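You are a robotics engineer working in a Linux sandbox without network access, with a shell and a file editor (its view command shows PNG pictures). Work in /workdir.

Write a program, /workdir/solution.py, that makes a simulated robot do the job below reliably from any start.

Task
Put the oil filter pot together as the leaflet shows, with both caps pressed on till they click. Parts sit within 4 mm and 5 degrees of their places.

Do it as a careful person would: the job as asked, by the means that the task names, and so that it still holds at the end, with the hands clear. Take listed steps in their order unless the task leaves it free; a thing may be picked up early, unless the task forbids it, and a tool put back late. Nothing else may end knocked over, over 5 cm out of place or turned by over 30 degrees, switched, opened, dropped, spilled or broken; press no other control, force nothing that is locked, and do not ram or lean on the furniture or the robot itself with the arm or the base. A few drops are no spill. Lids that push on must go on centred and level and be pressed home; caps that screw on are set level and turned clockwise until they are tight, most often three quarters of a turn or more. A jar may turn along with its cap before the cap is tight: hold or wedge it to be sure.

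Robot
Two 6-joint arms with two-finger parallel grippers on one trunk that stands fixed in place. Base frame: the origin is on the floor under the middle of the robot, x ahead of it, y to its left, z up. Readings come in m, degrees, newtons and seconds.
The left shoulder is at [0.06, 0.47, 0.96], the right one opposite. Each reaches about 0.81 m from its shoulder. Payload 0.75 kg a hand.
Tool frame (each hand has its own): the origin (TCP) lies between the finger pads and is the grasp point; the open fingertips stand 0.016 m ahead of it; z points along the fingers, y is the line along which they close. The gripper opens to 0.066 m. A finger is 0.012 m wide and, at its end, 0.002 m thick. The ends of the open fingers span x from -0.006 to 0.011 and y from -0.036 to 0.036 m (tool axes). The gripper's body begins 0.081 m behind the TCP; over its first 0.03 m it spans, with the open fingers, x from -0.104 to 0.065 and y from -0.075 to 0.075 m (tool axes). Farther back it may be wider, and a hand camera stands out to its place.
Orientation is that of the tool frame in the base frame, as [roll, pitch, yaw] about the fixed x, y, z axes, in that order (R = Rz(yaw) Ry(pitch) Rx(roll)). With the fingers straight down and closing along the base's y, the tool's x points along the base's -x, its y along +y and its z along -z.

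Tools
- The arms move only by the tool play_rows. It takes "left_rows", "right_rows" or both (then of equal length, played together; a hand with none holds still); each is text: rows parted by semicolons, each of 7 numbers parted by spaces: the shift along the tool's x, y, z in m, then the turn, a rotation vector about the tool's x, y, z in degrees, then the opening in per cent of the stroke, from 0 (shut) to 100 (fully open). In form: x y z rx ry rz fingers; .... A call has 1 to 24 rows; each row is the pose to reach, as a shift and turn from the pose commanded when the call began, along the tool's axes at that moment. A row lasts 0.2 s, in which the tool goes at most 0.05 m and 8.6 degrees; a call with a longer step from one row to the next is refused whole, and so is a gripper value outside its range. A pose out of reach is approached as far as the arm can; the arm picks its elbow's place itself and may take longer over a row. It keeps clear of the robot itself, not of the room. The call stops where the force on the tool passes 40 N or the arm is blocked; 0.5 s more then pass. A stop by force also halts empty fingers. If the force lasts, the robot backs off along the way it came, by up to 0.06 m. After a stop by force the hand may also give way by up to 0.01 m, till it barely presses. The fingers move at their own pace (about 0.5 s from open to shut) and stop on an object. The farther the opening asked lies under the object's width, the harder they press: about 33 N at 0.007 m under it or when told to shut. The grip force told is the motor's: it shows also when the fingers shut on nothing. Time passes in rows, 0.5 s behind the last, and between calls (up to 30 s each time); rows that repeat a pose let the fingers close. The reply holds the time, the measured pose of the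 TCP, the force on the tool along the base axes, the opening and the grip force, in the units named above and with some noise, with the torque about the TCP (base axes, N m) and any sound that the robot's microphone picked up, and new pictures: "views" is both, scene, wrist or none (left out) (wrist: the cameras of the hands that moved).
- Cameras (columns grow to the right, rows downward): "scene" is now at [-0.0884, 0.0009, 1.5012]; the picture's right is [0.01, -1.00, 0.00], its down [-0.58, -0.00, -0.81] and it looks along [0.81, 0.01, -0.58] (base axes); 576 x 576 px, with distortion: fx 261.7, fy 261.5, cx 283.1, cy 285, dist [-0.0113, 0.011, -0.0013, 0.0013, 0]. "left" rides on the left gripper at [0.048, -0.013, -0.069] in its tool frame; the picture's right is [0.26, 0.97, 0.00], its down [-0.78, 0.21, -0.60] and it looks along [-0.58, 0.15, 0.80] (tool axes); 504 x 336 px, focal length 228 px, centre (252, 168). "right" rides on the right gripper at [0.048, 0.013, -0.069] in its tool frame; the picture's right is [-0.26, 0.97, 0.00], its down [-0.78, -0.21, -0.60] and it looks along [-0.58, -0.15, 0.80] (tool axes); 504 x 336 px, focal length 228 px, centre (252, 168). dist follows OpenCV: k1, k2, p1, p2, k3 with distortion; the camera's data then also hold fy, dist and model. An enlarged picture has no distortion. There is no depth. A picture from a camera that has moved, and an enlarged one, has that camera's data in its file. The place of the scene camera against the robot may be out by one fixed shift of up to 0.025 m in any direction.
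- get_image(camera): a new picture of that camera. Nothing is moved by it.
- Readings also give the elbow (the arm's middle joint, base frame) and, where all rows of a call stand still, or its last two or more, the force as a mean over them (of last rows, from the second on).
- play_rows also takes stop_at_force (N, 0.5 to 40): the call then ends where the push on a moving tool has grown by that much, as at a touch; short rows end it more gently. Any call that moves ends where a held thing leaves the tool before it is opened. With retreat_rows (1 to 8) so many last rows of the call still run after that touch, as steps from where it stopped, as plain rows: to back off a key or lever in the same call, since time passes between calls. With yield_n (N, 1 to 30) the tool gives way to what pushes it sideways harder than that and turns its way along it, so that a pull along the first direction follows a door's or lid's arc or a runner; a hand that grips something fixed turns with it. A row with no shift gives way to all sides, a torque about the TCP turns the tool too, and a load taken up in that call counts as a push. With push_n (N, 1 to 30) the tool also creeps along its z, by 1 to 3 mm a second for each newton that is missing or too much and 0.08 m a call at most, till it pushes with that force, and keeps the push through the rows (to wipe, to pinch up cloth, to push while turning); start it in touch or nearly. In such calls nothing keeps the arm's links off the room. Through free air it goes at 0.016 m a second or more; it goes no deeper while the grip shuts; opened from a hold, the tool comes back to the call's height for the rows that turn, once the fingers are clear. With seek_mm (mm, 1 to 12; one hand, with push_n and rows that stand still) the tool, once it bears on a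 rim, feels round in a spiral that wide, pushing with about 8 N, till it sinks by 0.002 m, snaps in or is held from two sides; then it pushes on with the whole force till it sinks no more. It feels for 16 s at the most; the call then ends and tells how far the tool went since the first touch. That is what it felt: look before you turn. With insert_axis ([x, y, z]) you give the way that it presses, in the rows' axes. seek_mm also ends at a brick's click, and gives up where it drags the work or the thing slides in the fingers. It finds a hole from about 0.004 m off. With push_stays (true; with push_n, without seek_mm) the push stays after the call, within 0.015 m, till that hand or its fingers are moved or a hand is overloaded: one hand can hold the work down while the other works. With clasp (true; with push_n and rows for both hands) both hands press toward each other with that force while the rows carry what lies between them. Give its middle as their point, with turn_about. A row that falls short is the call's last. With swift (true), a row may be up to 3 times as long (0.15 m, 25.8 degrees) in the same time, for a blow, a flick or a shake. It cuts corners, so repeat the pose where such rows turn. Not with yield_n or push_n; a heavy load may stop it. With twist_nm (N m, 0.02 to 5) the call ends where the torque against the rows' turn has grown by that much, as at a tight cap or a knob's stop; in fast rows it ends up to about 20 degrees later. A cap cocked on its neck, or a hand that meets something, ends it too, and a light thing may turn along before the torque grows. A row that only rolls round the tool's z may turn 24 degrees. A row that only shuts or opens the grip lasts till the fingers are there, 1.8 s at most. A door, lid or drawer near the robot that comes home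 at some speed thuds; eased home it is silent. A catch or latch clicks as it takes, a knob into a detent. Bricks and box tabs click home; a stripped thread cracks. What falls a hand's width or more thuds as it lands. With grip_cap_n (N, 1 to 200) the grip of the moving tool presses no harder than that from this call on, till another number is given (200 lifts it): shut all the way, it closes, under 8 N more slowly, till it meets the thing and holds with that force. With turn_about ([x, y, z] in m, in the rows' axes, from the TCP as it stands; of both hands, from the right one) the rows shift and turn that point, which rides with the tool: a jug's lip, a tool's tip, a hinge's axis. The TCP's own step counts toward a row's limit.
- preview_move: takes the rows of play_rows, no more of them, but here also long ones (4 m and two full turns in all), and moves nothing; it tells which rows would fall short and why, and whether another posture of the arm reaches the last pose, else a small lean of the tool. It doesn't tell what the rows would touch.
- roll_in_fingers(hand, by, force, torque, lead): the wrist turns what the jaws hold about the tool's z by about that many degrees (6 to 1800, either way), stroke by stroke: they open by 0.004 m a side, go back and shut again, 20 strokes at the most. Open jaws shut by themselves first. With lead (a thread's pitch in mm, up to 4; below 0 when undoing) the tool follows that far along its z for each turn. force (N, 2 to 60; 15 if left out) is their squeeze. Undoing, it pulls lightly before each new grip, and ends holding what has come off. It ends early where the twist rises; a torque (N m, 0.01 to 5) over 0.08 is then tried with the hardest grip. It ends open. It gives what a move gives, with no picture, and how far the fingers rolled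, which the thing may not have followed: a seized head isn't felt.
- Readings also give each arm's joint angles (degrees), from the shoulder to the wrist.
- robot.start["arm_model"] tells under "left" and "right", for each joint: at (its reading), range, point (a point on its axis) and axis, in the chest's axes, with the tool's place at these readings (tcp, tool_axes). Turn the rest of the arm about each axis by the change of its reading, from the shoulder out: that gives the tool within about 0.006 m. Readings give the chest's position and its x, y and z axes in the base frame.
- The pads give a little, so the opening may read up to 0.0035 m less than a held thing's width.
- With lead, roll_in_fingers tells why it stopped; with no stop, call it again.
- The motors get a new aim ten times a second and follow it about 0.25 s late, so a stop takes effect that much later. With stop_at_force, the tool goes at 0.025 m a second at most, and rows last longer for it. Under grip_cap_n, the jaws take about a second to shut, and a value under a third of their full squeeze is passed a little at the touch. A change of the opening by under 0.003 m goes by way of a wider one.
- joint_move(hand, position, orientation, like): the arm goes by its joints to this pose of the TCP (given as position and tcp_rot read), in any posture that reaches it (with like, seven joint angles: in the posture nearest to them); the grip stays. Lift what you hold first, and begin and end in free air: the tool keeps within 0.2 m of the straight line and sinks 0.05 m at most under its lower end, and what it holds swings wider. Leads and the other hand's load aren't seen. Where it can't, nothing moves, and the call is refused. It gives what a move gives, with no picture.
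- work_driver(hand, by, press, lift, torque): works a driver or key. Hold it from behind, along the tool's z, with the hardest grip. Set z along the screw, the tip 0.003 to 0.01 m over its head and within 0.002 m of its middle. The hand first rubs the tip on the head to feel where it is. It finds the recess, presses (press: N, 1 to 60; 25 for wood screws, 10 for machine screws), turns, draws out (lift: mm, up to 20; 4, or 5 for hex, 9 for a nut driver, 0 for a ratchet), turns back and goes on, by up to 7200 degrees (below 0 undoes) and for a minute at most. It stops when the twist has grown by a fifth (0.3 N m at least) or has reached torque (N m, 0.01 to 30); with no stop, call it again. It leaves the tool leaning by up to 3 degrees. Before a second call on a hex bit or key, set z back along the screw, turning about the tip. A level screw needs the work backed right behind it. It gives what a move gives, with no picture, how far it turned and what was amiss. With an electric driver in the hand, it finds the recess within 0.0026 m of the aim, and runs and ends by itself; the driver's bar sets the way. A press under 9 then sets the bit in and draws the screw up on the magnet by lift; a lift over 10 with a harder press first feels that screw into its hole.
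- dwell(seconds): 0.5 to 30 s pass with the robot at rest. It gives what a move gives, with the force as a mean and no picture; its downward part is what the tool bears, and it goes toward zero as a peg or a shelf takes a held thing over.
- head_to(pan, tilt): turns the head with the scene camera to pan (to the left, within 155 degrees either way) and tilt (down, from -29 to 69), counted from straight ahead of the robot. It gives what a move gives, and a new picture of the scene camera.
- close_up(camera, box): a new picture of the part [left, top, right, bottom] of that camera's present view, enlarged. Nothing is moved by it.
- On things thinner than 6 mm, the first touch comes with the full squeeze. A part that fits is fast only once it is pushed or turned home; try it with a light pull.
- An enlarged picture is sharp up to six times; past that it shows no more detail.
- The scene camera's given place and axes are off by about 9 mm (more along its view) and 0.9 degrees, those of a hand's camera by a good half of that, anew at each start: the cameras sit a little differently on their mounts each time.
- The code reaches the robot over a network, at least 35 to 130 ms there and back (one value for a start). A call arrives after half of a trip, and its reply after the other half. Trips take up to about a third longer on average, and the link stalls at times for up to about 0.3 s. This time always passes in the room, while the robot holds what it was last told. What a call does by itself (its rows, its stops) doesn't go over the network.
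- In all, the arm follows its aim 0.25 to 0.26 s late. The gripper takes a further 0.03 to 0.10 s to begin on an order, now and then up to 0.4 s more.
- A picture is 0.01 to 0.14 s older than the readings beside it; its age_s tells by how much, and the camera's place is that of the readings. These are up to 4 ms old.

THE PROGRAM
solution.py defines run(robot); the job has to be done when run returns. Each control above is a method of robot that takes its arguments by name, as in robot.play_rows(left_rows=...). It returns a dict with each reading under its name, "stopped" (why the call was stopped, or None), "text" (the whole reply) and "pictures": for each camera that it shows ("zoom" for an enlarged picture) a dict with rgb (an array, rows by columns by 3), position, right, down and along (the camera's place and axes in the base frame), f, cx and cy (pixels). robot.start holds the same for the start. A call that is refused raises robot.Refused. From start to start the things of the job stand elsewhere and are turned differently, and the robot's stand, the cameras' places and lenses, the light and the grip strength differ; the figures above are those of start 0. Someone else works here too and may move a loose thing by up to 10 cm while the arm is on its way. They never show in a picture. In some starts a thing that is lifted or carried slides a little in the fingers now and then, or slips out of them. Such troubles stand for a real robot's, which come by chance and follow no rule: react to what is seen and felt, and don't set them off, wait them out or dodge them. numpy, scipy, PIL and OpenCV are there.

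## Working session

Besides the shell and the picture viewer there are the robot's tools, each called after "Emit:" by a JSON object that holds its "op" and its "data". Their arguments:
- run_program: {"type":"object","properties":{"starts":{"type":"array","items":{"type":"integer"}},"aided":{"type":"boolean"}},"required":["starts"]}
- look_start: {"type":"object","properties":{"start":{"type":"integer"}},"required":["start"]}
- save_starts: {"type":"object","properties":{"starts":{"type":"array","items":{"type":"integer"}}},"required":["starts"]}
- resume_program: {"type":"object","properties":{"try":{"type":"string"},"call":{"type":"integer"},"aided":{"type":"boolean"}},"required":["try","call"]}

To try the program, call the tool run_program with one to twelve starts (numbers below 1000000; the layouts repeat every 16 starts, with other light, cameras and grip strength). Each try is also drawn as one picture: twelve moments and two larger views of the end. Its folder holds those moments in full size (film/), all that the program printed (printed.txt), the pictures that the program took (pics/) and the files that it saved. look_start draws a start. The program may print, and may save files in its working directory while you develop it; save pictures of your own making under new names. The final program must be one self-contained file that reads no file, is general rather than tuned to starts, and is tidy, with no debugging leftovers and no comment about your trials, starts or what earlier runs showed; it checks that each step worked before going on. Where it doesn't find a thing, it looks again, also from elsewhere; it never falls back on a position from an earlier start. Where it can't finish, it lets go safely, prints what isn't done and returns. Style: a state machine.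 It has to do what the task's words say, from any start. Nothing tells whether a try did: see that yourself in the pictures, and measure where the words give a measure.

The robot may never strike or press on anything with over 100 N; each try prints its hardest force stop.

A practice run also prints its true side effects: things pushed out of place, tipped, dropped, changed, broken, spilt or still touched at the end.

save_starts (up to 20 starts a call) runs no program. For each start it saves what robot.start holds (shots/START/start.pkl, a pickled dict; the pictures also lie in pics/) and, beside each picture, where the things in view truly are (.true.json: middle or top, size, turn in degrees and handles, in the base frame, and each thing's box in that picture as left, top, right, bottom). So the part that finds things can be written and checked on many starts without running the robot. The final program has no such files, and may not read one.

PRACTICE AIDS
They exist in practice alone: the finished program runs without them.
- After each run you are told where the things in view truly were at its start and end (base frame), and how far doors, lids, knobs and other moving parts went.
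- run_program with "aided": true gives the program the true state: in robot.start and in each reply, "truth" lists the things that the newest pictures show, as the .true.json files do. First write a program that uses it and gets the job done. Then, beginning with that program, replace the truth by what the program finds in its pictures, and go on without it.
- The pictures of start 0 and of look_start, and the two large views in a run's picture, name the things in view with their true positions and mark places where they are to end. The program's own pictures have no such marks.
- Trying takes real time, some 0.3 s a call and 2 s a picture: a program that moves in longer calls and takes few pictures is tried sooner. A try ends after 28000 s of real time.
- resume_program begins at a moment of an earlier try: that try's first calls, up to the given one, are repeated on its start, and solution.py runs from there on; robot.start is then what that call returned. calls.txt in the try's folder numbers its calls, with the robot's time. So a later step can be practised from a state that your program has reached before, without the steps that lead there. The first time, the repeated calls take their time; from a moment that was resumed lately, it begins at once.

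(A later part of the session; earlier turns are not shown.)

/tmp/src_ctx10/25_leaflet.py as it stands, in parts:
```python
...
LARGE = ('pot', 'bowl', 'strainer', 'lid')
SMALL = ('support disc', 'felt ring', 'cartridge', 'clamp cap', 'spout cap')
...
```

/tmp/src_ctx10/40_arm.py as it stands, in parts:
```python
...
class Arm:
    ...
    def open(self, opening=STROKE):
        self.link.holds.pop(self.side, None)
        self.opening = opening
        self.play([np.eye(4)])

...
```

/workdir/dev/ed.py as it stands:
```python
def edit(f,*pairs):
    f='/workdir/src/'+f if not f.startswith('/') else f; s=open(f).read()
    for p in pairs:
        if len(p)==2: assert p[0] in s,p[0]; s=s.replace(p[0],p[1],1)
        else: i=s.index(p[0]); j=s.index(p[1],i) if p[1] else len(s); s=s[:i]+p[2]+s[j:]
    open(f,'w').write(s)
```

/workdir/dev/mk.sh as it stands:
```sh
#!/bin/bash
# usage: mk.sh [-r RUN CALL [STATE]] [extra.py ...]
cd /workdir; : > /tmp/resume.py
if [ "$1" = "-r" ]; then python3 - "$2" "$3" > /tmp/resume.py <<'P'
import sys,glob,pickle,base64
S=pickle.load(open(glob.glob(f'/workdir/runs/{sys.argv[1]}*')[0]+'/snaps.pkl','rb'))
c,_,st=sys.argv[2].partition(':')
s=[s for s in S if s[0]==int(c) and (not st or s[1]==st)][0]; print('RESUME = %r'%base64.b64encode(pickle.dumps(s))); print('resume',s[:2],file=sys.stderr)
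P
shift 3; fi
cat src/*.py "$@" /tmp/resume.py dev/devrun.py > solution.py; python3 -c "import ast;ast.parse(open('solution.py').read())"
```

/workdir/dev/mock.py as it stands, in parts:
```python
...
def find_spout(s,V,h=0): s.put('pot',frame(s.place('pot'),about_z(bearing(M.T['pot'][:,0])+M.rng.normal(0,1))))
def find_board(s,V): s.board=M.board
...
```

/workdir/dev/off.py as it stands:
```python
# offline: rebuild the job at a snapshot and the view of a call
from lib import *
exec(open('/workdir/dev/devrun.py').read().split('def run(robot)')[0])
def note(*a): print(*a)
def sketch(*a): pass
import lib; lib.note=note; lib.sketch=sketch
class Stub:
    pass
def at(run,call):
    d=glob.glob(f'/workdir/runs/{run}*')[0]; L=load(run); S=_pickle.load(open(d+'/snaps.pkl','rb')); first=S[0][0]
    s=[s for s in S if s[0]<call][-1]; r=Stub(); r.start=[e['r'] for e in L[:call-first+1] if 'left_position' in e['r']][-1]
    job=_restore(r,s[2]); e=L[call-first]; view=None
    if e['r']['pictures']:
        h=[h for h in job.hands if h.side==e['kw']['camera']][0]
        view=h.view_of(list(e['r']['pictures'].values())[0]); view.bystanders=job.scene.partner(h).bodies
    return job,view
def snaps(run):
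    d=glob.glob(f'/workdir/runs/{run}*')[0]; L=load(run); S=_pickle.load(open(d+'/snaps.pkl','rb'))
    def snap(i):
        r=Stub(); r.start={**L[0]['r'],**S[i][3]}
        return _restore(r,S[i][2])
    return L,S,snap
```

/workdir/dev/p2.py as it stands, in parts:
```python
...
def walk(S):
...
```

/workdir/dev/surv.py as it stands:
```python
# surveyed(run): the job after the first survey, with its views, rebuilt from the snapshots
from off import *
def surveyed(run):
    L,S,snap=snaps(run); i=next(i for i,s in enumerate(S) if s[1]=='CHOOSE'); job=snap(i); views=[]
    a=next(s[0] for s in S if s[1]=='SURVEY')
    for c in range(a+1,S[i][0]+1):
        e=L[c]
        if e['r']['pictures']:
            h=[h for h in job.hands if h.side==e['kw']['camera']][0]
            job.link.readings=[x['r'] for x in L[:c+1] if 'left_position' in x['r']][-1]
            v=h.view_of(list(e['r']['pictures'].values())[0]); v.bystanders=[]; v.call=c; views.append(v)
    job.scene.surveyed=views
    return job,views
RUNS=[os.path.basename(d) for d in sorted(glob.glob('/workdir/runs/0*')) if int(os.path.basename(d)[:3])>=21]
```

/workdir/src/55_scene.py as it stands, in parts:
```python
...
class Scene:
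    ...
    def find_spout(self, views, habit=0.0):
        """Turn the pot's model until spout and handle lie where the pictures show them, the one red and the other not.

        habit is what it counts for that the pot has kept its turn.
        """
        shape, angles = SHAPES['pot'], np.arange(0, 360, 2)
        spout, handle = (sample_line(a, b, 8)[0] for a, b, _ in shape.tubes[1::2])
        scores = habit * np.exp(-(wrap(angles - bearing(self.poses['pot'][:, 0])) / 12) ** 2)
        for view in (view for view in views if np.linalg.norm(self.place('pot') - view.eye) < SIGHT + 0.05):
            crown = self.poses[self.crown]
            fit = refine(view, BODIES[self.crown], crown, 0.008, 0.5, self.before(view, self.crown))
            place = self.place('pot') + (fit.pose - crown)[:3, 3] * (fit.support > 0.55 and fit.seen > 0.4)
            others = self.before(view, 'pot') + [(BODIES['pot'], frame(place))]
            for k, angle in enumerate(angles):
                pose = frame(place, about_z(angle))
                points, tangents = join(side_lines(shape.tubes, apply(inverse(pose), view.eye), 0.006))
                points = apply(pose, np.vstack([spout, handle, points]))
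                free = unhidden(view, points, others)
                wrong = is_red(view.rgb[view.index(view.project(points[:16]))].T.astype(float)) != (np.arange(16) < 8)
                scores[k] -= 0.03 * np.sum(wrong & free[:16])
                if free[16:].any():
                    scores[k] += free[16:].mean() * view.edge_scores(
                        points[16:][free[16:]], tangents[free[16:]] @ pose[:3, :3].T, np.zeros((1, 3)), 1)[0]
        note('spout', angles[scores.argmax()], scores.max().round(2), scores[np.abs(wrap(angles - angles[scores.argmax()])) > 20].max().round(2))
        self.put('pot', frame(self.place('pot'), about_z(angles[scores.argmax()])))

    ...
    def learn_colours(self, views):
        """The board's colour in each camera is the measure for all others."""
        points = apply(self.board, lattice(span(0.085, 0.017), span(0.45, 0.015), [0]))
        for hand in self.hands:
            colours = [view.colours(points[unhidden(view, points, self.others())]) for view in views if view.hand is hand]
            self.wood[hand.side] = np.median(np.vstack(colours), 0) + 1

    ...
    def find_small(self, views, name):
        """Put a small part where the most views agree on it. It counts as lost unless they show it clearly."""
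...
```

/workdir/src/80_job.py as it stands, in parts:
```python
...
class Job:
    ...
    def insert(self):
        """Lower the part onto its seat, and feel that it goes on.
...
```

```bash
cd /workdir/dev; python3 - <<'EOF'
from ed import edit
edit('55_scene.py',("np.zeros((1, 3)), 1)[0]","np.zeros((1, 3)), 2)[0]"))
EOF
cd ..; awk '$1>=41 && $1<=100' runs/029_start30/notes.txt | cut -c1-170; cat src/40_arm.py src/45_hand.py
```

```text
41 spout 66 0.32 0.05
41 == CHOOSE 199s cpu 38
41 PLAN bowl left True 4.1 lean 25 [398.  26. 984.]
41 == APPROACH 199s cpu 39
41 go left 1 13
43 closely left bowl False
43 face left 0.8 1.0
43 go left 1 9
45 closely left bowl False
45 == SEARCH 216s cpu 40
45 search bowl left 0.76 0.67 [0.49 0.34 1.  ]
47 closely left bowl [-0.  -0.1 -0.2 -0.  -0.1]
47 == CHOOSE 222s cpu 41
47 PLAN bowl left True 4.1 lean 25 [398.  26. 984.]
47 == APPROACH 223s cpu 42
47 go left 1 12
49 closely left bowl [ 1.2  0.  -0.2  0.1 -0.2]
49 == GRASP 230s cpu 42
53 down False [0.1 0.5 1.9] 0.0112 True
53 lift [12. 28.]
54 == RECOVER 241s cpu 42
54 DROPPED bowl [450. 347. 950.] None ['', '', '', '', '', '', '', '', '', '', '', '', '', '', '', '', '', '', '', '', '', '', '', '', '', '', '', '', '', '', '', '', '',
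56 == CHOOSE 244s cpu 42
56 == SEARCH 244s cpu 42
56 search bowl left 0.74 0.83 [0.46 0.33 1.  ]
56 go left 1 3
59 closely left bowl [ 0.1 -0.  -0.5 -0.1  0.1]
59 == CHOOSE 254s cpu 44
59 PLAN bowl left True 4.1 lean 25 [398.  26. 984.]
59 == APPROACH 255s cpu 45
59 go left 1 13
61 closely left bowl [ 1.1 -0.8  0.5  0.  -0. ]
61 == GRASP 260s cpu 45
65 down False [0.2 0.3 2.5] 0.0112 True
65 lift [12. 27.]
66 == CARRY 272s cpu 45
66 go left 3 5
67 face right 0.48 0.65
67 == ALIGN 281s cpu 45
68    left bowl sup 0.80 0.77 seen 0.51 [ 0.7 -0.3 -6.9  0.1 -0.5]
68    left pot sup 0.00 0.00 seen 0.00 [0. 0. 0. 0. 0.]
69    right bowl sup 0.83 0.77 seen 0.78 [ 2.2 -0.1 -7.8  0.3 -0.7]
69    right pot sup 0.71 0.65 seen 0.63 [-1.4 -0.7 -1.6 -0.6  0.3]
69 measured [0, 0, 1] [ 16.5 -20.8   0.1] 146.3 2.3
72    left bowl sup 0.81 0.77 seen 0.51 [ 0.1 -0.   0.1 -0.1  0.1]
72    left pot sup 0.00 0.00 seen 0.00 [0. 0. 0. 0. 0.]
73    right bowl sup 0.85 0.79 seen 0.77 [ 1.9  0.5 -0.8  0.   0. ]
73    right pot sup 0.75 0.67 seen 0.59 [ 1.5  0.4 -1.2 -0.1  0.1]
73 measured [0, 0, 1] [-2.   0.8  0. ] 128.4 0.4
73 == INSERT 295s cpu 47
74 inserted False 57.0 56.5 [5.3, -7.0, 0.7] [-0.7  0.5 -0. ] False
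74 == RELEASE 303s cpu 47
76 == INSPECT 309s cpu 47
78    left bowl sup 0.81 0.71 seen 0.54 [-0.   0.5  1.1  0.3 -0.2]
78    left pot sup 0.00 0.00 seen 0.00 [0. 0. 0. 0. 0.]
79    right bowl sup 0.88 0.83 seen 0.86 [ 3.6  1.4 -0.2  0.6 -0.4]
79    right pot sup 0.71 0.44 seen 0.24 [ 2.5  0.7 -2.3 -0.5 -0.1]
79 measured [0, 0, 1] [-1.2 -0.3  0. ] 57.8 0.8
79 SITS bowl True False
79 == CHOOSE 314s cpu 48
79 PLAN support disc left True 4.4 lean 20 [ 394.   24. 1024.]
79 == APPROACH 315s cpu 48
79 go right 1 18
80 go left 2 3
82 closely left support disc [ 1.4 -1.1 -0.8  1.3  0.8]
82 == GRASP 325s cpu 49
87 down False [ 0.4  0.6 -0.5] 0.0529 True
87 lift [11.  7.]
88 == CARRY 339s cpu 49
88 go left 2 0
89 == ALIGN 345s cpu 49
90    left support disc sup 0.55 0.37 seen 0.85 [ 0.1 -1.1 -3.  -0.8  0.4]
90    left bowl sup 0.76 0.66 seen 0.47 [ 1.9  0.8 -0.1 -0.3  0.4]
90 measured [0, 1] [ 2.9  3.9 -0. ] 138.1 0.5
93    left support disc sup 0.79 0.63 seen 0.84 [ 0.4 -0.2  0.2 -0.4 -0. ]
93    left bowl sup 0.72 0.61 seen 0.51 [ 0.5  0.   0.   0.1 -0.1]
93 measured [0, 1] [ 0.5 -0.2 -0. ] 113.6 0.3
93 == INSERT 357s cpu 50
94 inserted False 95.0 95.6 [7.6, -7.5, 2.7] [-0.9  0.3  0. ] False
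94 == RELEASE 360s cpu 50
96 == INSPECT 364s cpu 50
98    left support disc sup 0.69 0.38 seen 0.51 [-0.   0.5 -0.1 -0.6  0.6]
98    left bowl sup 0.74 0.62 seen 0.68 [-0.6  0.2 -0.1 -0.   0.1]
98 measured [0, 1] [-0.6 -0.3  0. ] 59.6 0.7
98 SITS support disc True False
98 == CHOOSE 367s cpu 50
98 PLAN felt ring left True 4.6 lean 20 [ 395.   25. 1024.]
98 == APPROACH 367s cpu 51
98 go left 3 0
100 closely left felt ring [ 1.7 -2.7 -3.7  1.3 -0.7]
100 == GRASP 375s cpu 51


# ---------------------------------------------------------------- the arms

UPPER_ARM, FOREARM, WRIST_TO_TCP, CRANK = 0.3059, 0.3, 0.1997, 11.31
STROKE = 0.066
DEAD_BAND = np.array([0.08, 0.65, 0.25, 0.05, 0.12, 0.05])
JOINT_LIMITS = np.array([(-172, -100, CRANK + 20, -172, 5, -172), (172, 68, 170, 172, 124, 172)])


def tool_rotation(azimuth, lean):
    """Fingers down, leaning toward the azimuth, with the camera on the opposite side."""
    return about_z(azimuth) @ about_y(180 - lean)


class Trouble(Exception):
    """The job can't go on."""


class Dropped(Exception):
    """A hand has lost what it held."""


class Link:
    """The robot with its latest readings, the sounds that it has heard, and the gap of each hand that holds a thing."""

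    def __init__(self, robot):
        self.robot, self.readings = robot, robot.start
        self.sounds, self.holds = [], {}

    def call(self, control, **arguments):
        try:
            reply = getattr(self.robot, control)(**arguments)
        except self.robot.Refused as refusal:
            raise Trouble(f'the robot refused a call: {refusal}') from refusal
        self.sounds += str(reply.get('heard', '')).split(', ')
        return reply

    def play(self, **arguments):
        self.readings = self.call('play_rows', **arguments)
        if any(self.readings[f'{side}_finger_gap'] < gap / 2 for side, gap in self.holds.items()):
            self.holds.clear()
            raise Dropped
        return self.readings['stopped']

    @property
    def clicked(self):
        """Whether a cap has clicked on, and has not popped off since."""
        return [sound for sound in ['pop', *self.sounds] if sound in ('snap', 'click', 'pop')][-1] != 'pop'


class Arm:
    """One arm. Poses are true ones: the errors of the joint readings and of the camera's mount are allowed for."""

    def __init__(self, link, side):
        self.link, self.side = link, side
        self.sign = -1 if side == 'left' else 1
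        self.shoulder = np.array([0.06, -0.47 * self.sign, 0.96])
        self.given_mount = inverse(self.reading) @ camera_pose(link.readings['pictures'][side])
        self.mount = self.given_mount
        self.errors = np.zeros(9)
        self.slack = np.zeros(6)
        self.opening = STROKE

    # -- kinematics

    def forward(self, joints):
        """The tool's pose at these joint angles."""
        waist = about_z(self.sign * joints[0])
        elbow = self.shoulder + waist @ about_y(joints[1] + CRANK)[:, 2] * UPPER_ARM
        forearm = waist @ about_y(joints[1] + joints[2])
        tool = forearm @ about_z(self.sign * joints[3]) @ about_y(joints[4]) @ about_z(self.sign * joints[5])
        return frame(elbow + forearm[:, 2] * FOREARM + tool[:, 2] * WRIST_TO_TCP, tool)

    def solve(self, poses):
        """Joint angles for tool poses; out of reach, the elbow comes out straight."""
        x, y, z = np.moveaxis(self.wrist(poses) - self.shoulder, -1, 0)
        length = np.minimum(np.sqrt(x * x + y * y + z * z), UPPER_ARM + FOREARM - 1e-6)
        waist, line = np.arctan2(y, x), np.arctan2(np.hypot(x, y), z)
        upper, fore = (np.arccos(np.clip((a * a + length ** 2 - b * b) / (2 * a * length), -1, 1))
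                       for a, b in ((UPPER_ARM, FOREARM), (FOREARM, UPPER_ARM)))
        ahead, side, up = np.moveaxis(poses[..., :3, :3], (-2, -1), (0, 1))
        ahead, side = np.cos(waist) * ahead + np.sin(waist) * side, np.cos(waist) * side - np.sin(waist) * ahead
        c, s = np.cos(line + fore), np.sin(line + fore)
        across, along = c * ahead - s * up, s * ahead + c * up
        angles = np.stack([self.sign * waist, line - upper, upper + fore, self.sign * np.arctan2(side[2], across[2]),
                           np.arccos(np.clip(along[2], -1, 1)), self.sign * np.arctan2(along[1], -along[0])], -1)
        return np.degrees(angles) + [0, -CRANK, CRANK, 0, 0, 0]

    @staticmethod
    def wrist(poses):
        return poses[..., :3, 3] - WRIST_TO_TCP * poses[..., :3, 2]

    def elbow(self, poses):
        waist, shoulder = np.radians(self.solve(poses)[..., :2] * [self.sign, 1] + [0, CRANK]).T
        upper = np.stack([np.sin(shoulder) * np.cos(waist), np.sin(shoulder) * np.sin(waist), np.cos(shoulder)], -1)
        return self.shoulder + UPPER_ARM * upper

    def true_pose(self, joints, errors=None):
        errors = self.errors if errors is None else errors
        return shifted(self.forward(joints + errors[:6]), errors[6:])

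    def joints_for(self, poses):
        """The joint readings at which the tool truly has these poses."""
        return self.solve(shifted(poses, -self.errors[6:])) - self.errors[:6]

    def leeway(self, poses):
        """How many degrees the joints stay inside their limits at these poses; none with the wrist over the shoulder."""
        joints = self.joints_for(poses)
        stretch = joints[..., 2] + min(self.errors[2], 0) - JOINT_LIMITS[0, 2]
        out = np.linalg.norm((self.wrist(poses) - self.shoulder)[..., :2], axis=-1)
        return np.minimum.reduce([(joints - JOINT_LIMITS[0]).min(-1), (JOINT_LIMITS[1] - joints).min(-1), stretch,
                                  (out - 0.08) * 300])

    # -- readings

    @property
    def reading(self):
        angles = np.delete(self.link.readings[f'{self.side}_joint angles'], 2)
        return frame(self.link.readings[f'{self.side}_position'], self.forward(angles)[:3, :3])

    @property
    def joints(self):
        return self.solve(self.reading)

    @property
    def pose(self):
        return self.true_pose(self.joints)

    @property
    def gap(self):
        return self.link.readings[f'{self.side}_finger_gap']

    @property
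    def holding(self):
        return self.side in self.link.holds

    # -- motion. Friction holds a joint still while its command crosses a dead band. slack tells at which side of
    # -- that band each command stands, so that a command that turns round is led across it at once.

    def play(self, steps, **options):
        """Play these poses, given from the commanded one, as rows. Tells why the call was stopped, if it was."""
        rows = [' '.join(f'{n:.5f}' for n in (*step[:3, 3], *turn_vector(step[:3, :3]), 100 * self.opening / STROKE))
                for step in steps]
        return self.link.play(**{f'{self.side}_rows': '; '.join(rows)}, **options)

    def track(self, way, **options):
        """Lead the joints through these readings, one row each."""
        last = self.joints
        commanded = self.forward(last + DEAD_BAND * self.slack)
        for first in range(0, len(way), 24):
            base, steps = inverse(commanded), []
            for joints in way[first:first + 24]:
                moves = np.abs(joints - last) > 0.1
                self.slack, last = np.where(moves, np.sign(joints - last), self.slack), np.where(moves, joints, last)
                commanded = self.forward(joints + DEAD_BAND * self.slack)
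                steps.append(base @ commanded)
            if self.play(steps, **options):
                break
        return self.link.readings['stopped']

    def swing(self, corners):
        """Move the joints evenly from one set of readings to the next."""
        rows, shares = [], np.linspace(0, 1, 40)
        for a, b in zip([self.joints, *corners], corners):
            way = [self.forward(a + share * (b - a)) for share in shares]
            time = np.cumsum([0] + [max(d / 0.033, angle / 6) + 1e-6 for d, angle in map(separation, way, way[1:])])
            rows += [a + share * (b - a) for share in np.interp(np.linspace(0, time[-1], int(time[-1]) + 3), time, shares)]
        return self.track(rows[1:] + rows[-1:])

    def slide(self, goal, speed=0.06, **options):
        """Move the tool along a straight line."""
        start = self.pose
        distance, angle = separation(start, goal)
        count = int(np.ceil(max(distance / (0.2 * speed), angle / 4, 2)))
        rows = [self.joints_for(blend(start, goal, (k + 1) / count)) for k in range(count)]
        return self.track(rows + rows[-1:], **options)

    def settle(self, goal, within=1.0 * MM, tries=8):
        """Move the tool to a pose near by, and correct it till it is there."""
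        for _ in range(tries):
            off = self.pose[:3, 3] - goal[:3, 3]
            if (np.linalg.norm(off * [1, 1, 0.3]) < within and separation(self.pose, goal)[1] < 1.2) or self.slide(goal):
                break

    def nudge(self, point, shift):
        """Shift a point that rides with the tool sideways by the wrist's joints alone, which stick the least."""
        joints, on_tool, steps = self.joints, apply(inverse(self.pose), point), np.eye(6)[3:5]
        effect = np.array([apply(self.true_pose(joints + step), on_tool) - point for step in steps])[:, :2]
        change = np.linalg.solve(effect @ effect.T + (0.7 * MM) ** 2 * np.eye(2), effect @ shift[:2]) @ steps
        return self.track([joints + change / 2] + [joints + change] * 2)

    def push(self, direction, force, seconds):
        """Press in a direction with some force."""
        axis = [float(n) for n in direction @ self.pose[:3, :3]]
        return self.play([np.eye(4)] * int(seconds / 0.2), push_n=force, insert_axis=axis)

    def open(self, opening=STROKE):
        self.link.holds.pop(self.side, None)
        self.opening = opening
        self.play([np.eye(4)])

    def grip(self, width):
        """Shut the fingers. Tells whether they hold something of about this width."""
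        self.opening = 0
        self.play([np.eye(4)])
        if max(width - 5 * MM, width / 4) < self.gap < width + 4 * MM:
            self.link.holds[self.side] = self.gap
        return self.holding


class Hand(Arm):
    """An arm with its camera and gripper."""

    FOCAL, PICTURE = 227.5, np.array([504, 336])

    @property
    def bodies(self):
        pose = self.pose
        elbow = self.elbow(pose)
        return [(hand_shape(round(self.gap / MM)), pose),
                (FOREARM_SHAPE, frame(elbow, turn_onto(UP, unit(self.wrist(pose) - elbow))))]

    def lens(self):
        """What the camera takes in between the open fingers, in the tool frame."""
        lens = Lens(self.FOCAL, self.PICTURE / 2, self.PICTURE, self.mount)
        for piece in finger_pieces(STROKE):
            lens.hide(piece)
        return lens

    def look(self, points=None, margin=12):
        """A picture, enlarged to these points if there are any."""
        half = self.PICTURE / 2
        if points is not None:
            pixels = np.clip(self.lens().project(apply(inverse(self.pose), points)), 0, self.PICTURE)
            half = half * np.clip(((np.ptp(pixels, axis=0) / 2 + margin) / half).max(), 1 / 6, 1)
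        if half[1] > 0.45 * self.PICTURE[1]:
            return self.view_of(self.link.call('get_image', camera=self.side)['pictures'][self.side])
        half = np.ceil(half[1] / 2) * np.array([3, 2])
        middle = np.rint(np.clip((pixels.min(0) + pixels.max(0)) / 2, half, self.PICTURE - half))
        return self.close_up([int(n) for n in (*(middle - half), *(middle + half))])

    def close_up(self, box):
        return self.view_of(self.link.call('close_up', camera=self.side, box=box)['pictures']['zoom'])

    def view_of(self, picture):
        joints = self.solve(camera_pose(picture) @ inverse(self.given_mount))
        view = View(picture, self.true_pose(joints) @ self.mount, self, joints)
        for piece in finger_pieces(self.gap):
            view.hide(apply(view.tool, piece))
        return view

    def find_fingers(self, view, known):
        """Place the camera on the hand by where it sees the open fingertips. Tells whether it saw them."""
        points, tangents = finger_outline(STROKE)
        view.pose, view.hidden[:] = self.mount, 0
        start = np.eye(4)
        if not known:
            shifts = lattice(span(0.021, 0.0015), span(0.015, 0.0015), span(0.027, 0.0015))
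            start = frame(shifts[view.edge_scores(points, tangents, shifts, 2).argmax()])

        def outline(pose):
            shown = view.shows(view.project(apply(pose, points)))
            return points[shown], tangents[shown], shown.mean()

        fit = fit_outline(view, outline, start, np.eye(4), [0.01] * 6, [5, 4, 3, 2, 2])
        if fit.support > 0.6:
            self.mount = inverse(fit.pose) @ self.mount
        return fit.support > 0.6
```

```bash
cd /workdir; export OMP_NUM_THREADS=1 OPENBLAS_NUM_THREADS=1; cat > /tmp/h.py <<'EOF'
import sys; sys.path.insert(0,'/workdir/dev')
from surv import *
for run in ('029_start27','029_start25','023_start13','026_start6'):
    job,views=surveyed(run); sc=job.scene; sc.poses={n:p for n,p in sc.poses.items() if n in LARGE}; sc.lost=set(); sc.board=None
    sc.find_spout(views); sc.find_board(views); sc.learn_colours(views)
    for n in SMALL: sc.find_small(views,n)
    print(run,{n:(p[:3,3]*1000).round().tolist() for n,p in sc.poses.items()},sc.lost)
EOF
python3 /tmp/h.py & (cd dev; timeout 500 python3 mock.py 11 9 2>&1 | tail -5); wait; dev/mk.sh
```

```text
  File "/workdir/src/80_job.py", line 317, in search
    fits = [fit for fit in scene.recognise(view, shown, doubt=0.1)
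                           ~~~~~~~~~~~~~~~^^^^^^^^^^^^^^^^^^^^^^^^
TypeError: recognise() got an unexpected keyword argument 'doubt'
 sim 68s calls 26 pics 15 cpu 16 worst 11.4 ('SLIDE_POT', 'pot', 23) searches 1
spout 88 0.75 -0.05
votes support disc 5 1.47
votes felt ring 5 1.46
votes cartridge 9 0.98
votes clamp cap 5 1.33
votes spout cap 9 0.2
029_start27 {'strainer': [397.0, -110.0, 926.0], 'pot': [417.0, 108.0, 926.0], 'lid': [393.0, -282.0, 926.0], 'bowl': [352.0, 522.0, 926.0], 'support disc': [445.0, 292.0, 926.0], 'felt ring': [454.0, 378.0, 928.0], 'cartridge': [356.0, 376.0, 925.0], 'clamp cap': [538.0, 403.0, 916.0], 'spout cap': [296.0, 292.0, 926.0]} {'spout cap'}
spout 90 0.78 -0.07
votes support disc 9 0.6
votes felt ring 8 1.24
votes cartridge 9 0.86
votes clamp cap 4 1.4
votes spout cap 9 0.4
029_start25 {'strainer': [398.0, -100.0, 926.0], 'pot': [414.0, 116.0, 926.0], 'lid': [371.0, -295.0, 926.0], 'bowl': [429.0, 570.0, 926.0], 'support disc': [311.0, 316.0, 929.0], 'felt ring': [527.0, 117.0, 915.0], 'cartridge': [307.0, 88.0, 924.0], 'clamp cap': [400.0, 405.0, 928.0], 'spout cap': [508.0, 377.0, 914.0]} set()
spout 304 1.34 0.09
votes support disc 5 1.48
votes felt ring 9 0.81
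votes cartridge 5 1.46
votes clamp cap 9 0.2
votes spout cap 4 1.21
023_start13 {'pot': [493.0, 127.0, 926.0], 'strainer': [544.0, -101.0, 926.0], 'bowl': [502.0, 564.0, 926.0], 'lid': [494.0, -288.0, 926.0], 'support disc': [458.0, 314.0, 929.0], 'felt ring': [634.0, 373.0, 928.0], 'cartridge': [539.0, 376.0, 925.0], 'clamp cap': [675.0, 128.0, 915.0], 'spout cap': [592.0, 292.0, 924.0]} {'clamp cap'}
spout 92 0.91 0.03
votes support disc 9 0.34
votes felt ring 9 0.8
votes cartridge 9 0.46
votes clamp cap 5 1.2
votes spout cap 4 1.17
026_start6 {'strainer': [465.0, -97.0, 926.0], 'pot': [474.0, 122.0, 926.0], 'lid': [470.0, -268.0, 926.0], 'bowl': [406.0, 529.0, 926.0], 'support disc': [361.0, 49.0, 925.0], 'felt ring': [542.0, 396.0, 930.0], 'cartridge': [534.0, 532.0, 924.0], 'clamp cap': [564.0, 321.0, 923.0], 'spout cap': [383.0, 377.0, 926.0]} {'support disc'}
```

```bash
cd /workdir/dev; export OMP_NUM_THREADS=1 OPENBLAS_NUM_THREADS=1; grep -n "def recognise" mock*.py; sed -i 's/def recognise(\(.*\)radius=None)/def recognise(\1radius=None,doubt=0)/' mock.py; grep -n "def recognise" mock*.py; timeout 500 python3 mock.py 11 9 2>&1 | tail -5
```

```text
mock.py:100:def recognise(s,view,n,around=None,radius=None):
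mock.py:100:def recognise(s,view,n,around=None,radius=None,doubt=0):
11 0 {} OK sim 321s calls 156 pics 59 cpu 22 worst 3.7 ('GRASP', 'felt ring', 47) searches 0
9 0 {} OK sim 358s calls 172 pics 67 cpu 45 worst 3.4 ('PRESS', 'spout cap', 165) searches 1
```

Emit:
{"op": "run_program", "data": {"starts": [43,41]}}

```text
start 43: the program ran to its end; ended at 442 s after 257 calls; force stops 0; side effects: none; picture: runs/030_start43/film.png
truly, at the start (base frame, m): oil filter pot middle [0.403, 0.116, 0.988], turned -90.0 degrees; filter bowl middle [0.337, 0.531, 0.962], turned -3.0 degrees; support disc middle [0.428, 0.299, 0.93], turned 149.0 degrees; felt filter ring middle [0.438, 0.384, 0.931], turned -90.0 degrees; charcoal cartridge middle [0.338, 0.384, 0.935], turned -90.0 degrees; mesh strainer middle [0.387, -0.099, 0.941], turned -90.0 degrees; oil pot lid middle [0.386, -0.271, 0.951], turned -90.0 degrees; clamp cap middle [0.523, 0.408, 0.921], turned -98.0 degrees; spout cap middle [0.276, 0.296, 0.923], turned 2.0 degrees; oil pot leaflet middle [0.41, -0.628, 1.047], turned -87.0 degrees; oil pot board middle [0.388, 0.119, 0.92], turned -90.0 degrees; sheet of paper towel middle [0.605, -0.46, 0.914], its own corners [[0.53, -0.32, 0.914], [0.53, -0.6, 0.914], [0.68, -0.6, 0.914], [0.68, -0.32, 0.915]], 100% lying open; deep fryer heat dial middle [0.698, -0.565, 1.004], turned to 270.0 degrees (shut 270.0, open 0.0); tongs middle [0.6, 0.245, 0.929], turned -86.0 degrees; corner drawer middle [0.477, -0.609, 0.772], slid to 0.0 (shut 0.0, open 0.38)
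truly, at the end (base frame, m): oil filter pot middle [0.403, 0.116, 0.988], turned -90.0 degrees; filter bowl middle [0.403, 0.12, 1.018], turned -45.0 degrees; mesh strainer middle [0.403, 0.12, 1.055], turned -174.0 degrees; oil pot lid middle [0.402, 0.119, 1.075], turned -171.0 degrees; spout cap middle [0.403, 0.223, 1.038], turned -89.0 degrees; oil pot leaflet middle [0.41, -0.628, 1.047], turned -87.0 degrees
truly, parts that move: deep fryer heat dial turns from 270 (shut) to 0 (open) degrees: 270 at the start, 270 to 270 on the way, 270 at the end; corner drawer slides from 0 (shut) to 380 (open) mm: 0 at the start, 0 to 0 on the way, 0 at the end; utensil drawer slides from 0 (shut) to 380 (open) mm: 0 at the start, 0 to 0 on the way, 0 at the end; middle drawer slides from 0 (shut) to 380 (open) mm: 0 at the start, 0 to 0 on the way, 0 at the end
Done: all parts are in place, and both caps have clicked.

start 41: the program ran to its end; ended at 456 s after 239 calls; force stops 0; side effects: none; picture: runs/030_start41/film.png
truly, at the start (base frame, m): oil filter pot middle [0.41, 0.118, 0.988], turned -90.0 degrees; filter bowl middle [0.43, 0.575, 0.962], turned 39.0 degrees; support disc middle [0.311, 0.319, 0.93], turned -17.0 degrees; felt filter ring middle [0.522, 0.121, 0.919], turned -171.0 degrees; charcoal cartridge middle [0.302, 0.087, 0.935], turned 6.0 degrees; mesh strainer middle [0.395, -0.098, 0.941], turned -90.0 degrees; oil pot lid middle [0.369, -0.293, 0.951], turned 172.0 degrees; clamp cap middle [0.398, 0.41, 0.933], turned -128.0 degrees; spout cap middle [0.509, 0.381, 0.923], turned -118.0 degrees; oil pot leaflet middle [0.403, -0.603, 1.047], turned -95.0 degrees; oil pot board middle [0.395, 0.12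, 0.92], turned -90.0 degrees; sheet of paper towel middle [0.605, -0.46, 0.914], its own corners [[0.53, -0.32, 0.914], [0.53, -0.6, 0.914], [0.68, -0.6, 0.914], [0.68, -0.32, 0.915]], 100% lying open; tongs middle [0.6, 0.245, 0.929], turned -86.0 degrees; corner drawer middle [0.477, -0.609, 0.772], slid to 0.0 (shut 0.0, open 0.38)
truly, at the end (base frame, m): oil filter pot middle [0.389, 0.222, 0.988], turned -91.0 degrees; filter bowl middle [0.388, 0.224, 1.018], turned 127.0 degrees; charcoal cartridge middle [0.388, 0.224, 1.014], turned 125.0 degrees; mesh strainer middle [0.388, 0.225, 1.055], turned -162.0 degrees; oil pot lid middle [0.388, 0.225, 1.075], turned -109.0 degrees; clamp cap middle [0.388, 0.224, 1.031], turned -109.0 degrees; spout cap middle [0.391, 0.329, 1.038], turned -40.0 degrees; oil pot leaflet middle [0.403, -0.603, 1.047], turned -95.0 degrees
truly, parts that move: corner drawer slides from 0 (shut) to 380 (open) mm: 0 at the start, 0 to 0 on the way, 0 at the end; utensil drawer slides from 0 (shut) to 380 (open) mm: 0 at the start, 0 to 0 on the way, 0 at the end; middle drawer slides from 0 (shut) to 380 (open) mm: 0 at the start, 0 to 0 on the way, 0 at the end
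Done: all parts are in place, and both caps have clicked.
```

```bash
cd /workdir; cat dev/gist.sh; dev/gist.sh 030_start43 030_start41 | cut -c1-170
```

```text
#!/bin/bash
# gist.sh RUN...: plans, failed checks and other events
for r in "$@"; do for d in /workdir/runs/$r*; do echo "## $(basename $d)"; cut -c1-130 $d/notes.txt | grep "PLAN\|SITS\|closely.*False$\|search\|HEARD\|short\|DROP\|REACH\|down.*False$\|votes.* 0\.[0-4]" | grep -v "SITS [a-z ]* True\|HEARD snap" | sed 's/ lean /\//; s/\[.*//; s/PLAN //; s/ True / /; s/ False \([0-9]\)/ RELAY \1/; s/ left / L /; s/ right / R /' | tr '\n' ';'; echo; done; done
## 030_start43
25 bowl L 1.1/10 ;52 support disc L 3.4/5 ;72 felt ring L 2.9/5 ;92 cartridge L 3.2/5 ;111 clamp cap L 0.4/5 ;139 strainer L 3.7/35 ;170 lid R RELAY 2.9/0 ;178 DROPPED li
## 030_start41
25 pot L RELAY 0.1/0 ;38 search pot L 0.71 0.89 ;43 bowl L 0.3/0 ;66 support disc L 4.7/15 ;84 felt ring L 4.2/10 ;103 cartridge L 3.2/5 ;125 clamp cap L 0.9/0 ;145 strai
```

```bash
cd /workdir; dev/gist.sh 030_start43 030_start41; awk '$1>=165' runs/030_start43/notes.txt | cut -c1-150 | grep -v "sup 0"
```

```text
## 030_start43
25 bowl L 1.1/10 ;52 support disc L 3.4/5 ;72 felt ring L 2.9/5 ;92 cartridge L 3.2/5 ;111 clamp cap L 0.4/5 ;139 strainer L 3.7/35 ;170 lid R RELAY 2.9/0 ;178 DROPPED lid ;180 search lid R 0.76 0.91 ;183 lid L 4.5/40 ;186 closely L lid False;188 closely L lid False;188 search lid L 0.7 0.92 ;191 lid L 2.2/25 ;222 spout cap L 1.2/0 ;
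## 030_start41
25 pot L RELAY 0.1/0 ;38 search pot L 0.71 0.89 ;43 bowl L 0.3/0 ;66 support disc L 4.7/15 ;84 felt ring L 4.2/10 ;103 cartridge L 3.2/5 ;125 clamp cap L 0.9/0 ;145 strainer L 3.3/30 ;169 lid R RELAY 2.4/10 ;184 lid L 1.5/10 ;215 spout cap L 0.8/0 ;
165 nudged [-0.1  0.   0. ] 114.1
165 == RELEASE 654s cpu 59
167 == INSPECT 659s cpu 59
170 measured [0, 0, 1] [0.2 0.4 0. ] 113.5 0.1
170 SITS strainer True False
170 == CHOOSE 670s cpu 60
170 PLAN lid right False 2.9 lean 0 [348. -71. 926.]
170 == APPROACH 671s cpu 60
170 go right 1 3
172 closely right lid [-1.9 -0.2 -1.  -0.1 -0.1]
172 == GRASP 678s cpu 61
176 down False [0.6 0.4 2.4] 0.0286 True
176 lift [11. 15.]
177 == SET_DOWN 692s cpu 61
177 go right 2 2
178 == RECOVER 698s cpu 61
178 DROPPED lid [349. -71. 952.] stopped in row 13 (right hand): the held thing left the tool; the commanded pose is now the measured one ['', '', '',
180 == CHOOSE 701s cpu 61
180 == SEARCH 701s cpu 61
180 search lid right 0.76 0.91 [ 0.39 -0.1   0.98]
180 go right 1 21
183 closely right lid [-0.3 -0.1  0.5  0.1  0.1]
183 == CHOOSE 708s cpu 62
183 PLAN lid left True 4.5 lean 40 [ 404.  109. 1049.]
183 == APPROACH 708s cpu 62
183 go right 1 21
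184 go left 3 10
186 closely left lid False
186 face left 0.82 1.0
186 go left 1 7
188 closely left lid False
188 == SEARCH 727s cpu 63
188 search lid left 0.7 0.92 [ 0.38 -0.14  0.98]
188 go left 1 3
191 closely left lid [-0.1 -0.1 -0.  -0.3 -0.1]
191 == CHOOSE 735s cpu 65
191 PLAN lid left True 2.2 lean 25 [ 404.  109. 1049.]
191 == APPROACH 735s cpu 65
191 go left 1 3
193 closely left lid [ 1.6  2.6  0.4 -0.1 -0.1]
193 == GRASP 740s cpu 66
198 down False [ 0.5  0.1 -3.7] 0.0286 True
198 lift [ 8. -0.]
199 == CARRY 756s cpu 66
199 go left 4 -12
201 face right 0.37 0.77
201 go right 1 21
202 == ALIGN 779s cpu 67
204 measured [0, 0, 1] [ 19.6 -26.1  -0. ] 166.0 0.5
207 nudged [-0.5  0.5  0. ] 136.7
208 nudged [-0.1  0.1  0. ] 136.5
210 measured [0, 0, 1] [-0.4 -0.8  0. ] 136.8 0.5
210 == INSERT 794s cpu 69
211 inserted False 123.7 124.4 [7.0, -5.2, 1.7] [-0.3 -1.1  0. ] False
212 nudged [ 0.8 -0.4  0. ] 123.7
213 nudged [ 1.2 -0.4 -0. ] 124.2
214 nudged [ 0.3  0.4 -0. ] 124.7
215 nudged [-0.6  0.8 -0. ] 125.1
216 nudged [-0.4  0.6 -0. ] 124.9
217 nudged [-0.3  0.6 -0. ] 124.9
217 == RELEASE 814s cpu 69
219 == INSPECT 817s cpu 69
222 measured [0, 0, 1] [-0.3  0.7 -0. ] 123.3 0.6
222 SITS lid True False
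222 == CHOOSE 821s cpu 69
222 PLAN spout cap left True 1.2 lean 0 [ 407.  211. 1028.]
222 == APPROACH 821s cpu 70
222 go left 3 4
225 closely left spout cap [ 0.3  0.6 -1.7  1.3  1.1]
225 == GRASP 830s cpu 71
231 down False [-0.7  0.3 -2.6] 0.0219 True
231 lift [ 0. 15.]
232 == CARRY 843s cpu 71
232 go left 2 3
235 face right 0.48 0.83
235 == ALIGN 865s cpu 71
237 measured [0, 1, 0, 1] [-2.3  1.3 -0. ] 151.6 3.8
240 nudged [0.5 0.5 0. ] 122.8
241 nudged [-0.4 -0.9 -0. ] 122.7
242 nudged [-0.2 -0.8 -0. ] 122.8
243 nudged [-0.1 -0.3 -0. ] 122.8
245 measured [0, 0, 1] [-0.6 -0.1 -0. ] 123.8 0.6
245 == INSERT 885s cpu 72
246 inserted True 106.2 99 [-0.2, 0.8, 4.1] [-0.2  0.5  0. ] False
247 inserted True 106.4 99 [-2.1, 1.8, -0.7] [0.2 0.1 0. ] False
247 == PRESS 899s cpu 72
248 HEARD snap
248 push 9 105.3 [-0.8, 0.3, 11.3] [-0.3 -0.2 -0. ] True
249 eased 105.3 [0.0, -0.6, 9.1] True
249 == RELEASE 919s cpu 72
251 == INSPECT 923s cpu 72
254 measured [0, 0, 1] [-0.3 -0.1 -0. ] 104.7 1.0
254 SITS spout cap True True
254 == CHOOSE 928s cpu 72
254 == WITHDRAW 928s cpu 72
254 go left 1 3
256 go right 1 21
257 END None
```

View /workdir/runs/030_start43/film.png

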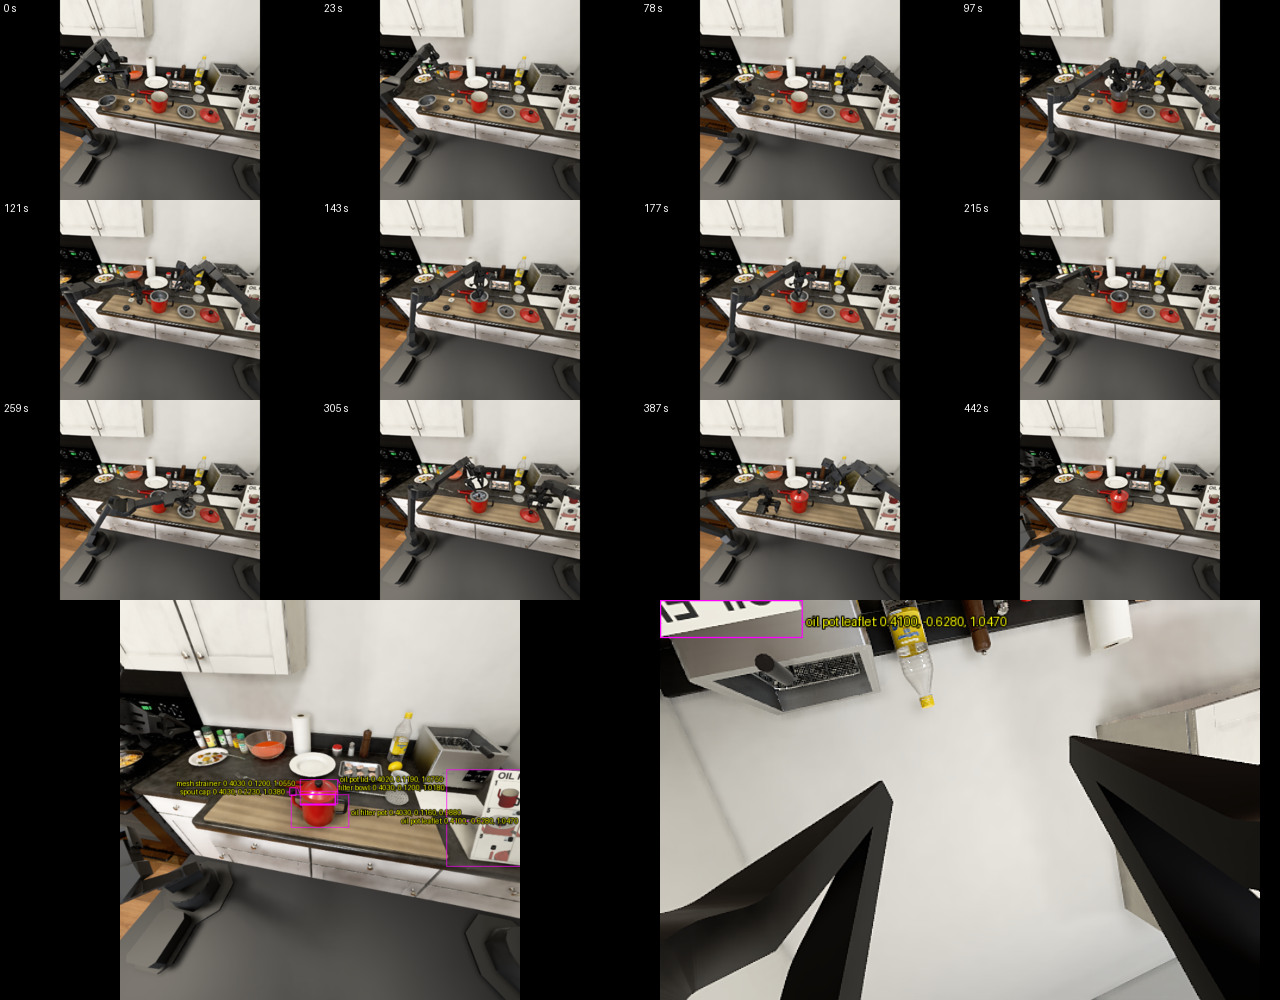

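```bash
cd /workdir; cat > dev/final.sh <<'EOF'
#!/bin/bash
# the final program: src without the notes and sketches
cd /workdir; out=${1:-solution.py}
cat src/*.py | grep -vE '^\s*(note|sketch)\(' > $out
python3 -c "import ast,sys;ast.parse(open('$out').read())" && ! grep -nE '\b(note|sketch)\(' $out; wc -l $out
EOF
chmod +x dev/final.sh; dev/final.sh /tmp/final.py; python3 -m pyflakes /tmp/final.py 2>&1 | head; awk 'length>125 {print FILENAME": "FNR": "length}' /tmp/final.py; sed -n 1,150p /tmp/final.py
```

```text
2352 /tmp/final.py
python3.13: No module named pyflakes
/tmp/final.py: 233: 132
/tmp/final.py: 1194: 126
/tmp/final.py: 1527: 130
/tmp/final.py: 1653: 128
/tmp/final.py: 1749: 131
/tmp/final.py: 1791: 128
/tmp/final.py: 1845: 126
/tmp/final.py: 1991: 126
/tmp/final.py: 2006: 126
/tmp/final.py: 2171: 133
/tmp/final.py: 2208: 128
from collections import Counter
from copy import copy
from dataclasses import dataclass
from enum import Enum, auto
from functools import lru_cache, reduce
from itertools import product

import cv2
import numpy as np
from scipy.optimize import least_squares
from scipy.spatial.transform import Rotation

MM = 0.001
UP = np.array([0.0, 0.0, 1.0])
COUNTER_Z, BOARD_Z = 0.914, 0.926


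# ---------------------------------------------------------------- geometry

def unit(v):
    return v / np.linalg.norm(v, axis=-1, keepdims=True)


def turn(vector):
    """Rotation matrix of a rotation vector in degrees."""
    return Rotation.from_rotvec(np.array(vector, float), degrees=True).as_matrix()


def turn_vector(matrix):
    return Rotation.from_matrix(matrix).as_rotvec(degrees=True)


def about_z(angle):
    c, s = np.cos(np.radians(angle)), np.sin(np.radians(angle))
    return np.array([[c, -s, 0], [s, c, 0], [0, 0, 1]])


def about_y(angle):
    c, s = np.cos(np.radians(angle)), np.sin(np.radians(angle))
    return np.array([[c, 0, s], [0, 1, 0], [-s, 0, c]])


def turn_onto(a, b):
    """The smallest rotation that takes direction a to direction b."""
    axis = np.cross(a, b)
    sine = np.linalg.norm(axis)
    return turn(axis / sine * np.degrees(np.arctan2(sine, a @ b))) if sine > 1e-9 else np.eye(3)


def angle_between(a, b):
    return np.degrees(np.arctan2(np.linalg.norm(np.cross(a, b)), a @ b))


def bearing(v):
    return np.degrees(np.arctan2(v[1], v[0]))


def heading(angle):
    return about_z(angle)[:, 0]


def wrap(angle):
    return (angle + 180) % 360 - 180


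def frame(position=(0, 0, 0), rotation=None):
    pose = np.eye(4)
    pose[:3, 3] = position
    if rotation is not None:
        pose[:3, :3] = rotation
    return pose


def inverse(pose):
    return frame(-pose[:3, :3].T @ pose[:3, 3], pose[:3, :3].T)


def apply(pose, points):
    return np.asarray(points) @ pose[:3, :3].T + pose[:3, 3]


def apply_each(poses, points):
    return points @ poses[:, :3, :3].transpose(0, 2, 1) + poses[:, None, :3, 3]


def into(pose, points):
    """Many points in a pose's frame, quickly and in single precision."""
    back = inverse(pose).astype(np.float32)
    return (back[:3, :3] @ points.T + back[:3, 3:]).T


def shifted(poses, shift):
    poses = np.array(poses)
    poses[..., :3, 3] += shift
    return poses


def raised(pose, height):
    return shifted(pose, UP * height)


def blend(a, b, share):
    """The pose that lies the given share of the way from a to b."""
    rotation = turn(share * turn_vector(b[:3, :3] @ a[:3, :3].T)) @ a[:3, :3]
    return frame(a[:3, 3] + share * (b[:3, 3] - a[:3, 3]), rotation)


def separation(a, b):
    """Distance and angle between two poses."""
    return np.linalg.norm(a[:3, 3] - b[:3, 3]), np.linalg.norm(turn_vector(a[:3, :3] @ b[:3, :3].T))


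def span(limit, step):
    count = int(round(limit / step))
    return np.arange(-count, count + 1) * step


def lattice(*axes):
    return np.stack(np.meshgrid(*axes, indexing='ij'), -1).reshape(-1, len(axes))


def sample_line(a, b, count):
    """Points along a line, with its direction at each."""
    a, b = np.asarray(a, float), np.asarray(b, float)
    return a + (np.arange(count)[:, None] + 0.5) / count * (b - a), np.tile(unit(b - a), (count, 1))


def join(pieces):
    return tuple(np.concatenate(column) for column in zip(*pieces))


def circle(radius, height, count):
    angles = np.linspace(0, 2 * np.pi, count, endpoint=False)
    return np.column_stack([radius * np.cos(angles), radius * np.sin(angles), np.full(count, height)])


def box_distance(points, box):
    """At least how far points lie outside a box, which is given by its bounds along each axis."""
    return reduce(np.maximum, [np.abs(points[..., k] - float(a + b) / 2) - float(b - a) / 2 for k, (a, b) in enumerate(box)])


def level_distance(a, b):
    return np.linalg.norm(a[:2, 3] - b[:2, 3])


def tilt_of(pose):
    return angle_between(pose[:3, 2], UP)


# ---------------------------------------------------------------- shapes of the parts and of the hands
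```

```bash
cd /workdir; cat > dev/lint.py <<'EOF'
import ast,sys,collections,re
src=open(sys.argv[1]).read(); T=ast.parse(src)
loads=collections.Counter()
for n in ast.walk(T):
    if isinstance(n,ast.Name) and isinstance(n.ctx,ast.Load): loads[n.id]+=1
    if isinstance(n,ast.Attribute) and isinstance(n.ctx,ast.Load): loads[n.attr]+=1
states={s.lower() for s in re.findall(r'(\w+) = auto',src)}
for n in ast.walk(T):
    if isinstance(n,(ast.FunctionDef,ast.ClassDef)) and not loads[n.name] and not n.name.startswith('__') and n.name not in states|{'run'}: print('unused def',n.name,n.lineno)
    if isinstance(n,(ast.Import,ast.ImportFrom)):
        for a in n.names:
            if not loads[a.asname or a.name]: print('unused import',a.name)
    if isinstance(n,ast.Attribute) and isinstance(n.ctx,ast.Store) and not loads[n.attr]: print('unused attr',n.attr,n.lineno)
    if isinstance(n,ast.FunctionDef):
        L={m.id for m in ast.walk(n) if isinstance(m,ast.Name) and isinstance(m.ctx,ast.Load)}
        for m in ast.walk(n):
            if isinstance(m,ast.Name) and isinstance(m.ctx,ast.Store) and m.id not in L and m.id!='_': print('unused local',n.name,m.id,m.lineno)
        for a in n.args.args:
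            if a.arg not in L and a.arg not in('self','cls'): print('unused arg',n.name,a.arg)
for n in T.body:
    if isinstance(n,ast.Assign):
        for m in ast.walk(n):
            if isinstance(m,ast.Name) and isinstance(m.ctx,ast.Store) and not loads[m.id]: print('unused global',m.id)
for i,l in enumerate(src.split('\n'),1):
    if len(l)>125: print('long',i,len(l),l.strip()[:60])
EOF
python3 dev/lint.py /tmp/final.py
```

```text
unused def heading 58
unused def tilt_of 146
unused arg distance points
unused local face merit 1918
unused local face seen 1918
unused local search merit 2098
long 233 132 return join([((core - self.bead * outward)[inner], tangents[
long 1194 126 scores = near + far + 2 * np.minimum(near, far) + 2 * (np.ro
long 1527 130 return [self.hand.pose @ pinch @ frame(rotation=about_y(angl
long 1653 128 merits = np.minimum(rooms, 0.06) - 2 * np.maximum(reach - 0.
long 1749 131 picks = [min([AWKWARD] + [easiest_pick(scene.supposing('pot'
long 1791 128 central, clearings, remote = pot_places(scene, [name for nam
long 1845 126 return np.vstack([apply(pose, circle(radius + 0.002, height 
long 1991 126 fit = max([fit] + [other for other in swivelled if other.cre
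long 2006 126 part, self.host = combine(expected, [[0.01] * 3 + [10, 10], 
long 2171 133 low, high = (raised(hand.pose, rise * MM) for rise in (8, ma
long 2208 128 waiting = [raised(aside, (self.seat.entry + HEADROOM + extra
```

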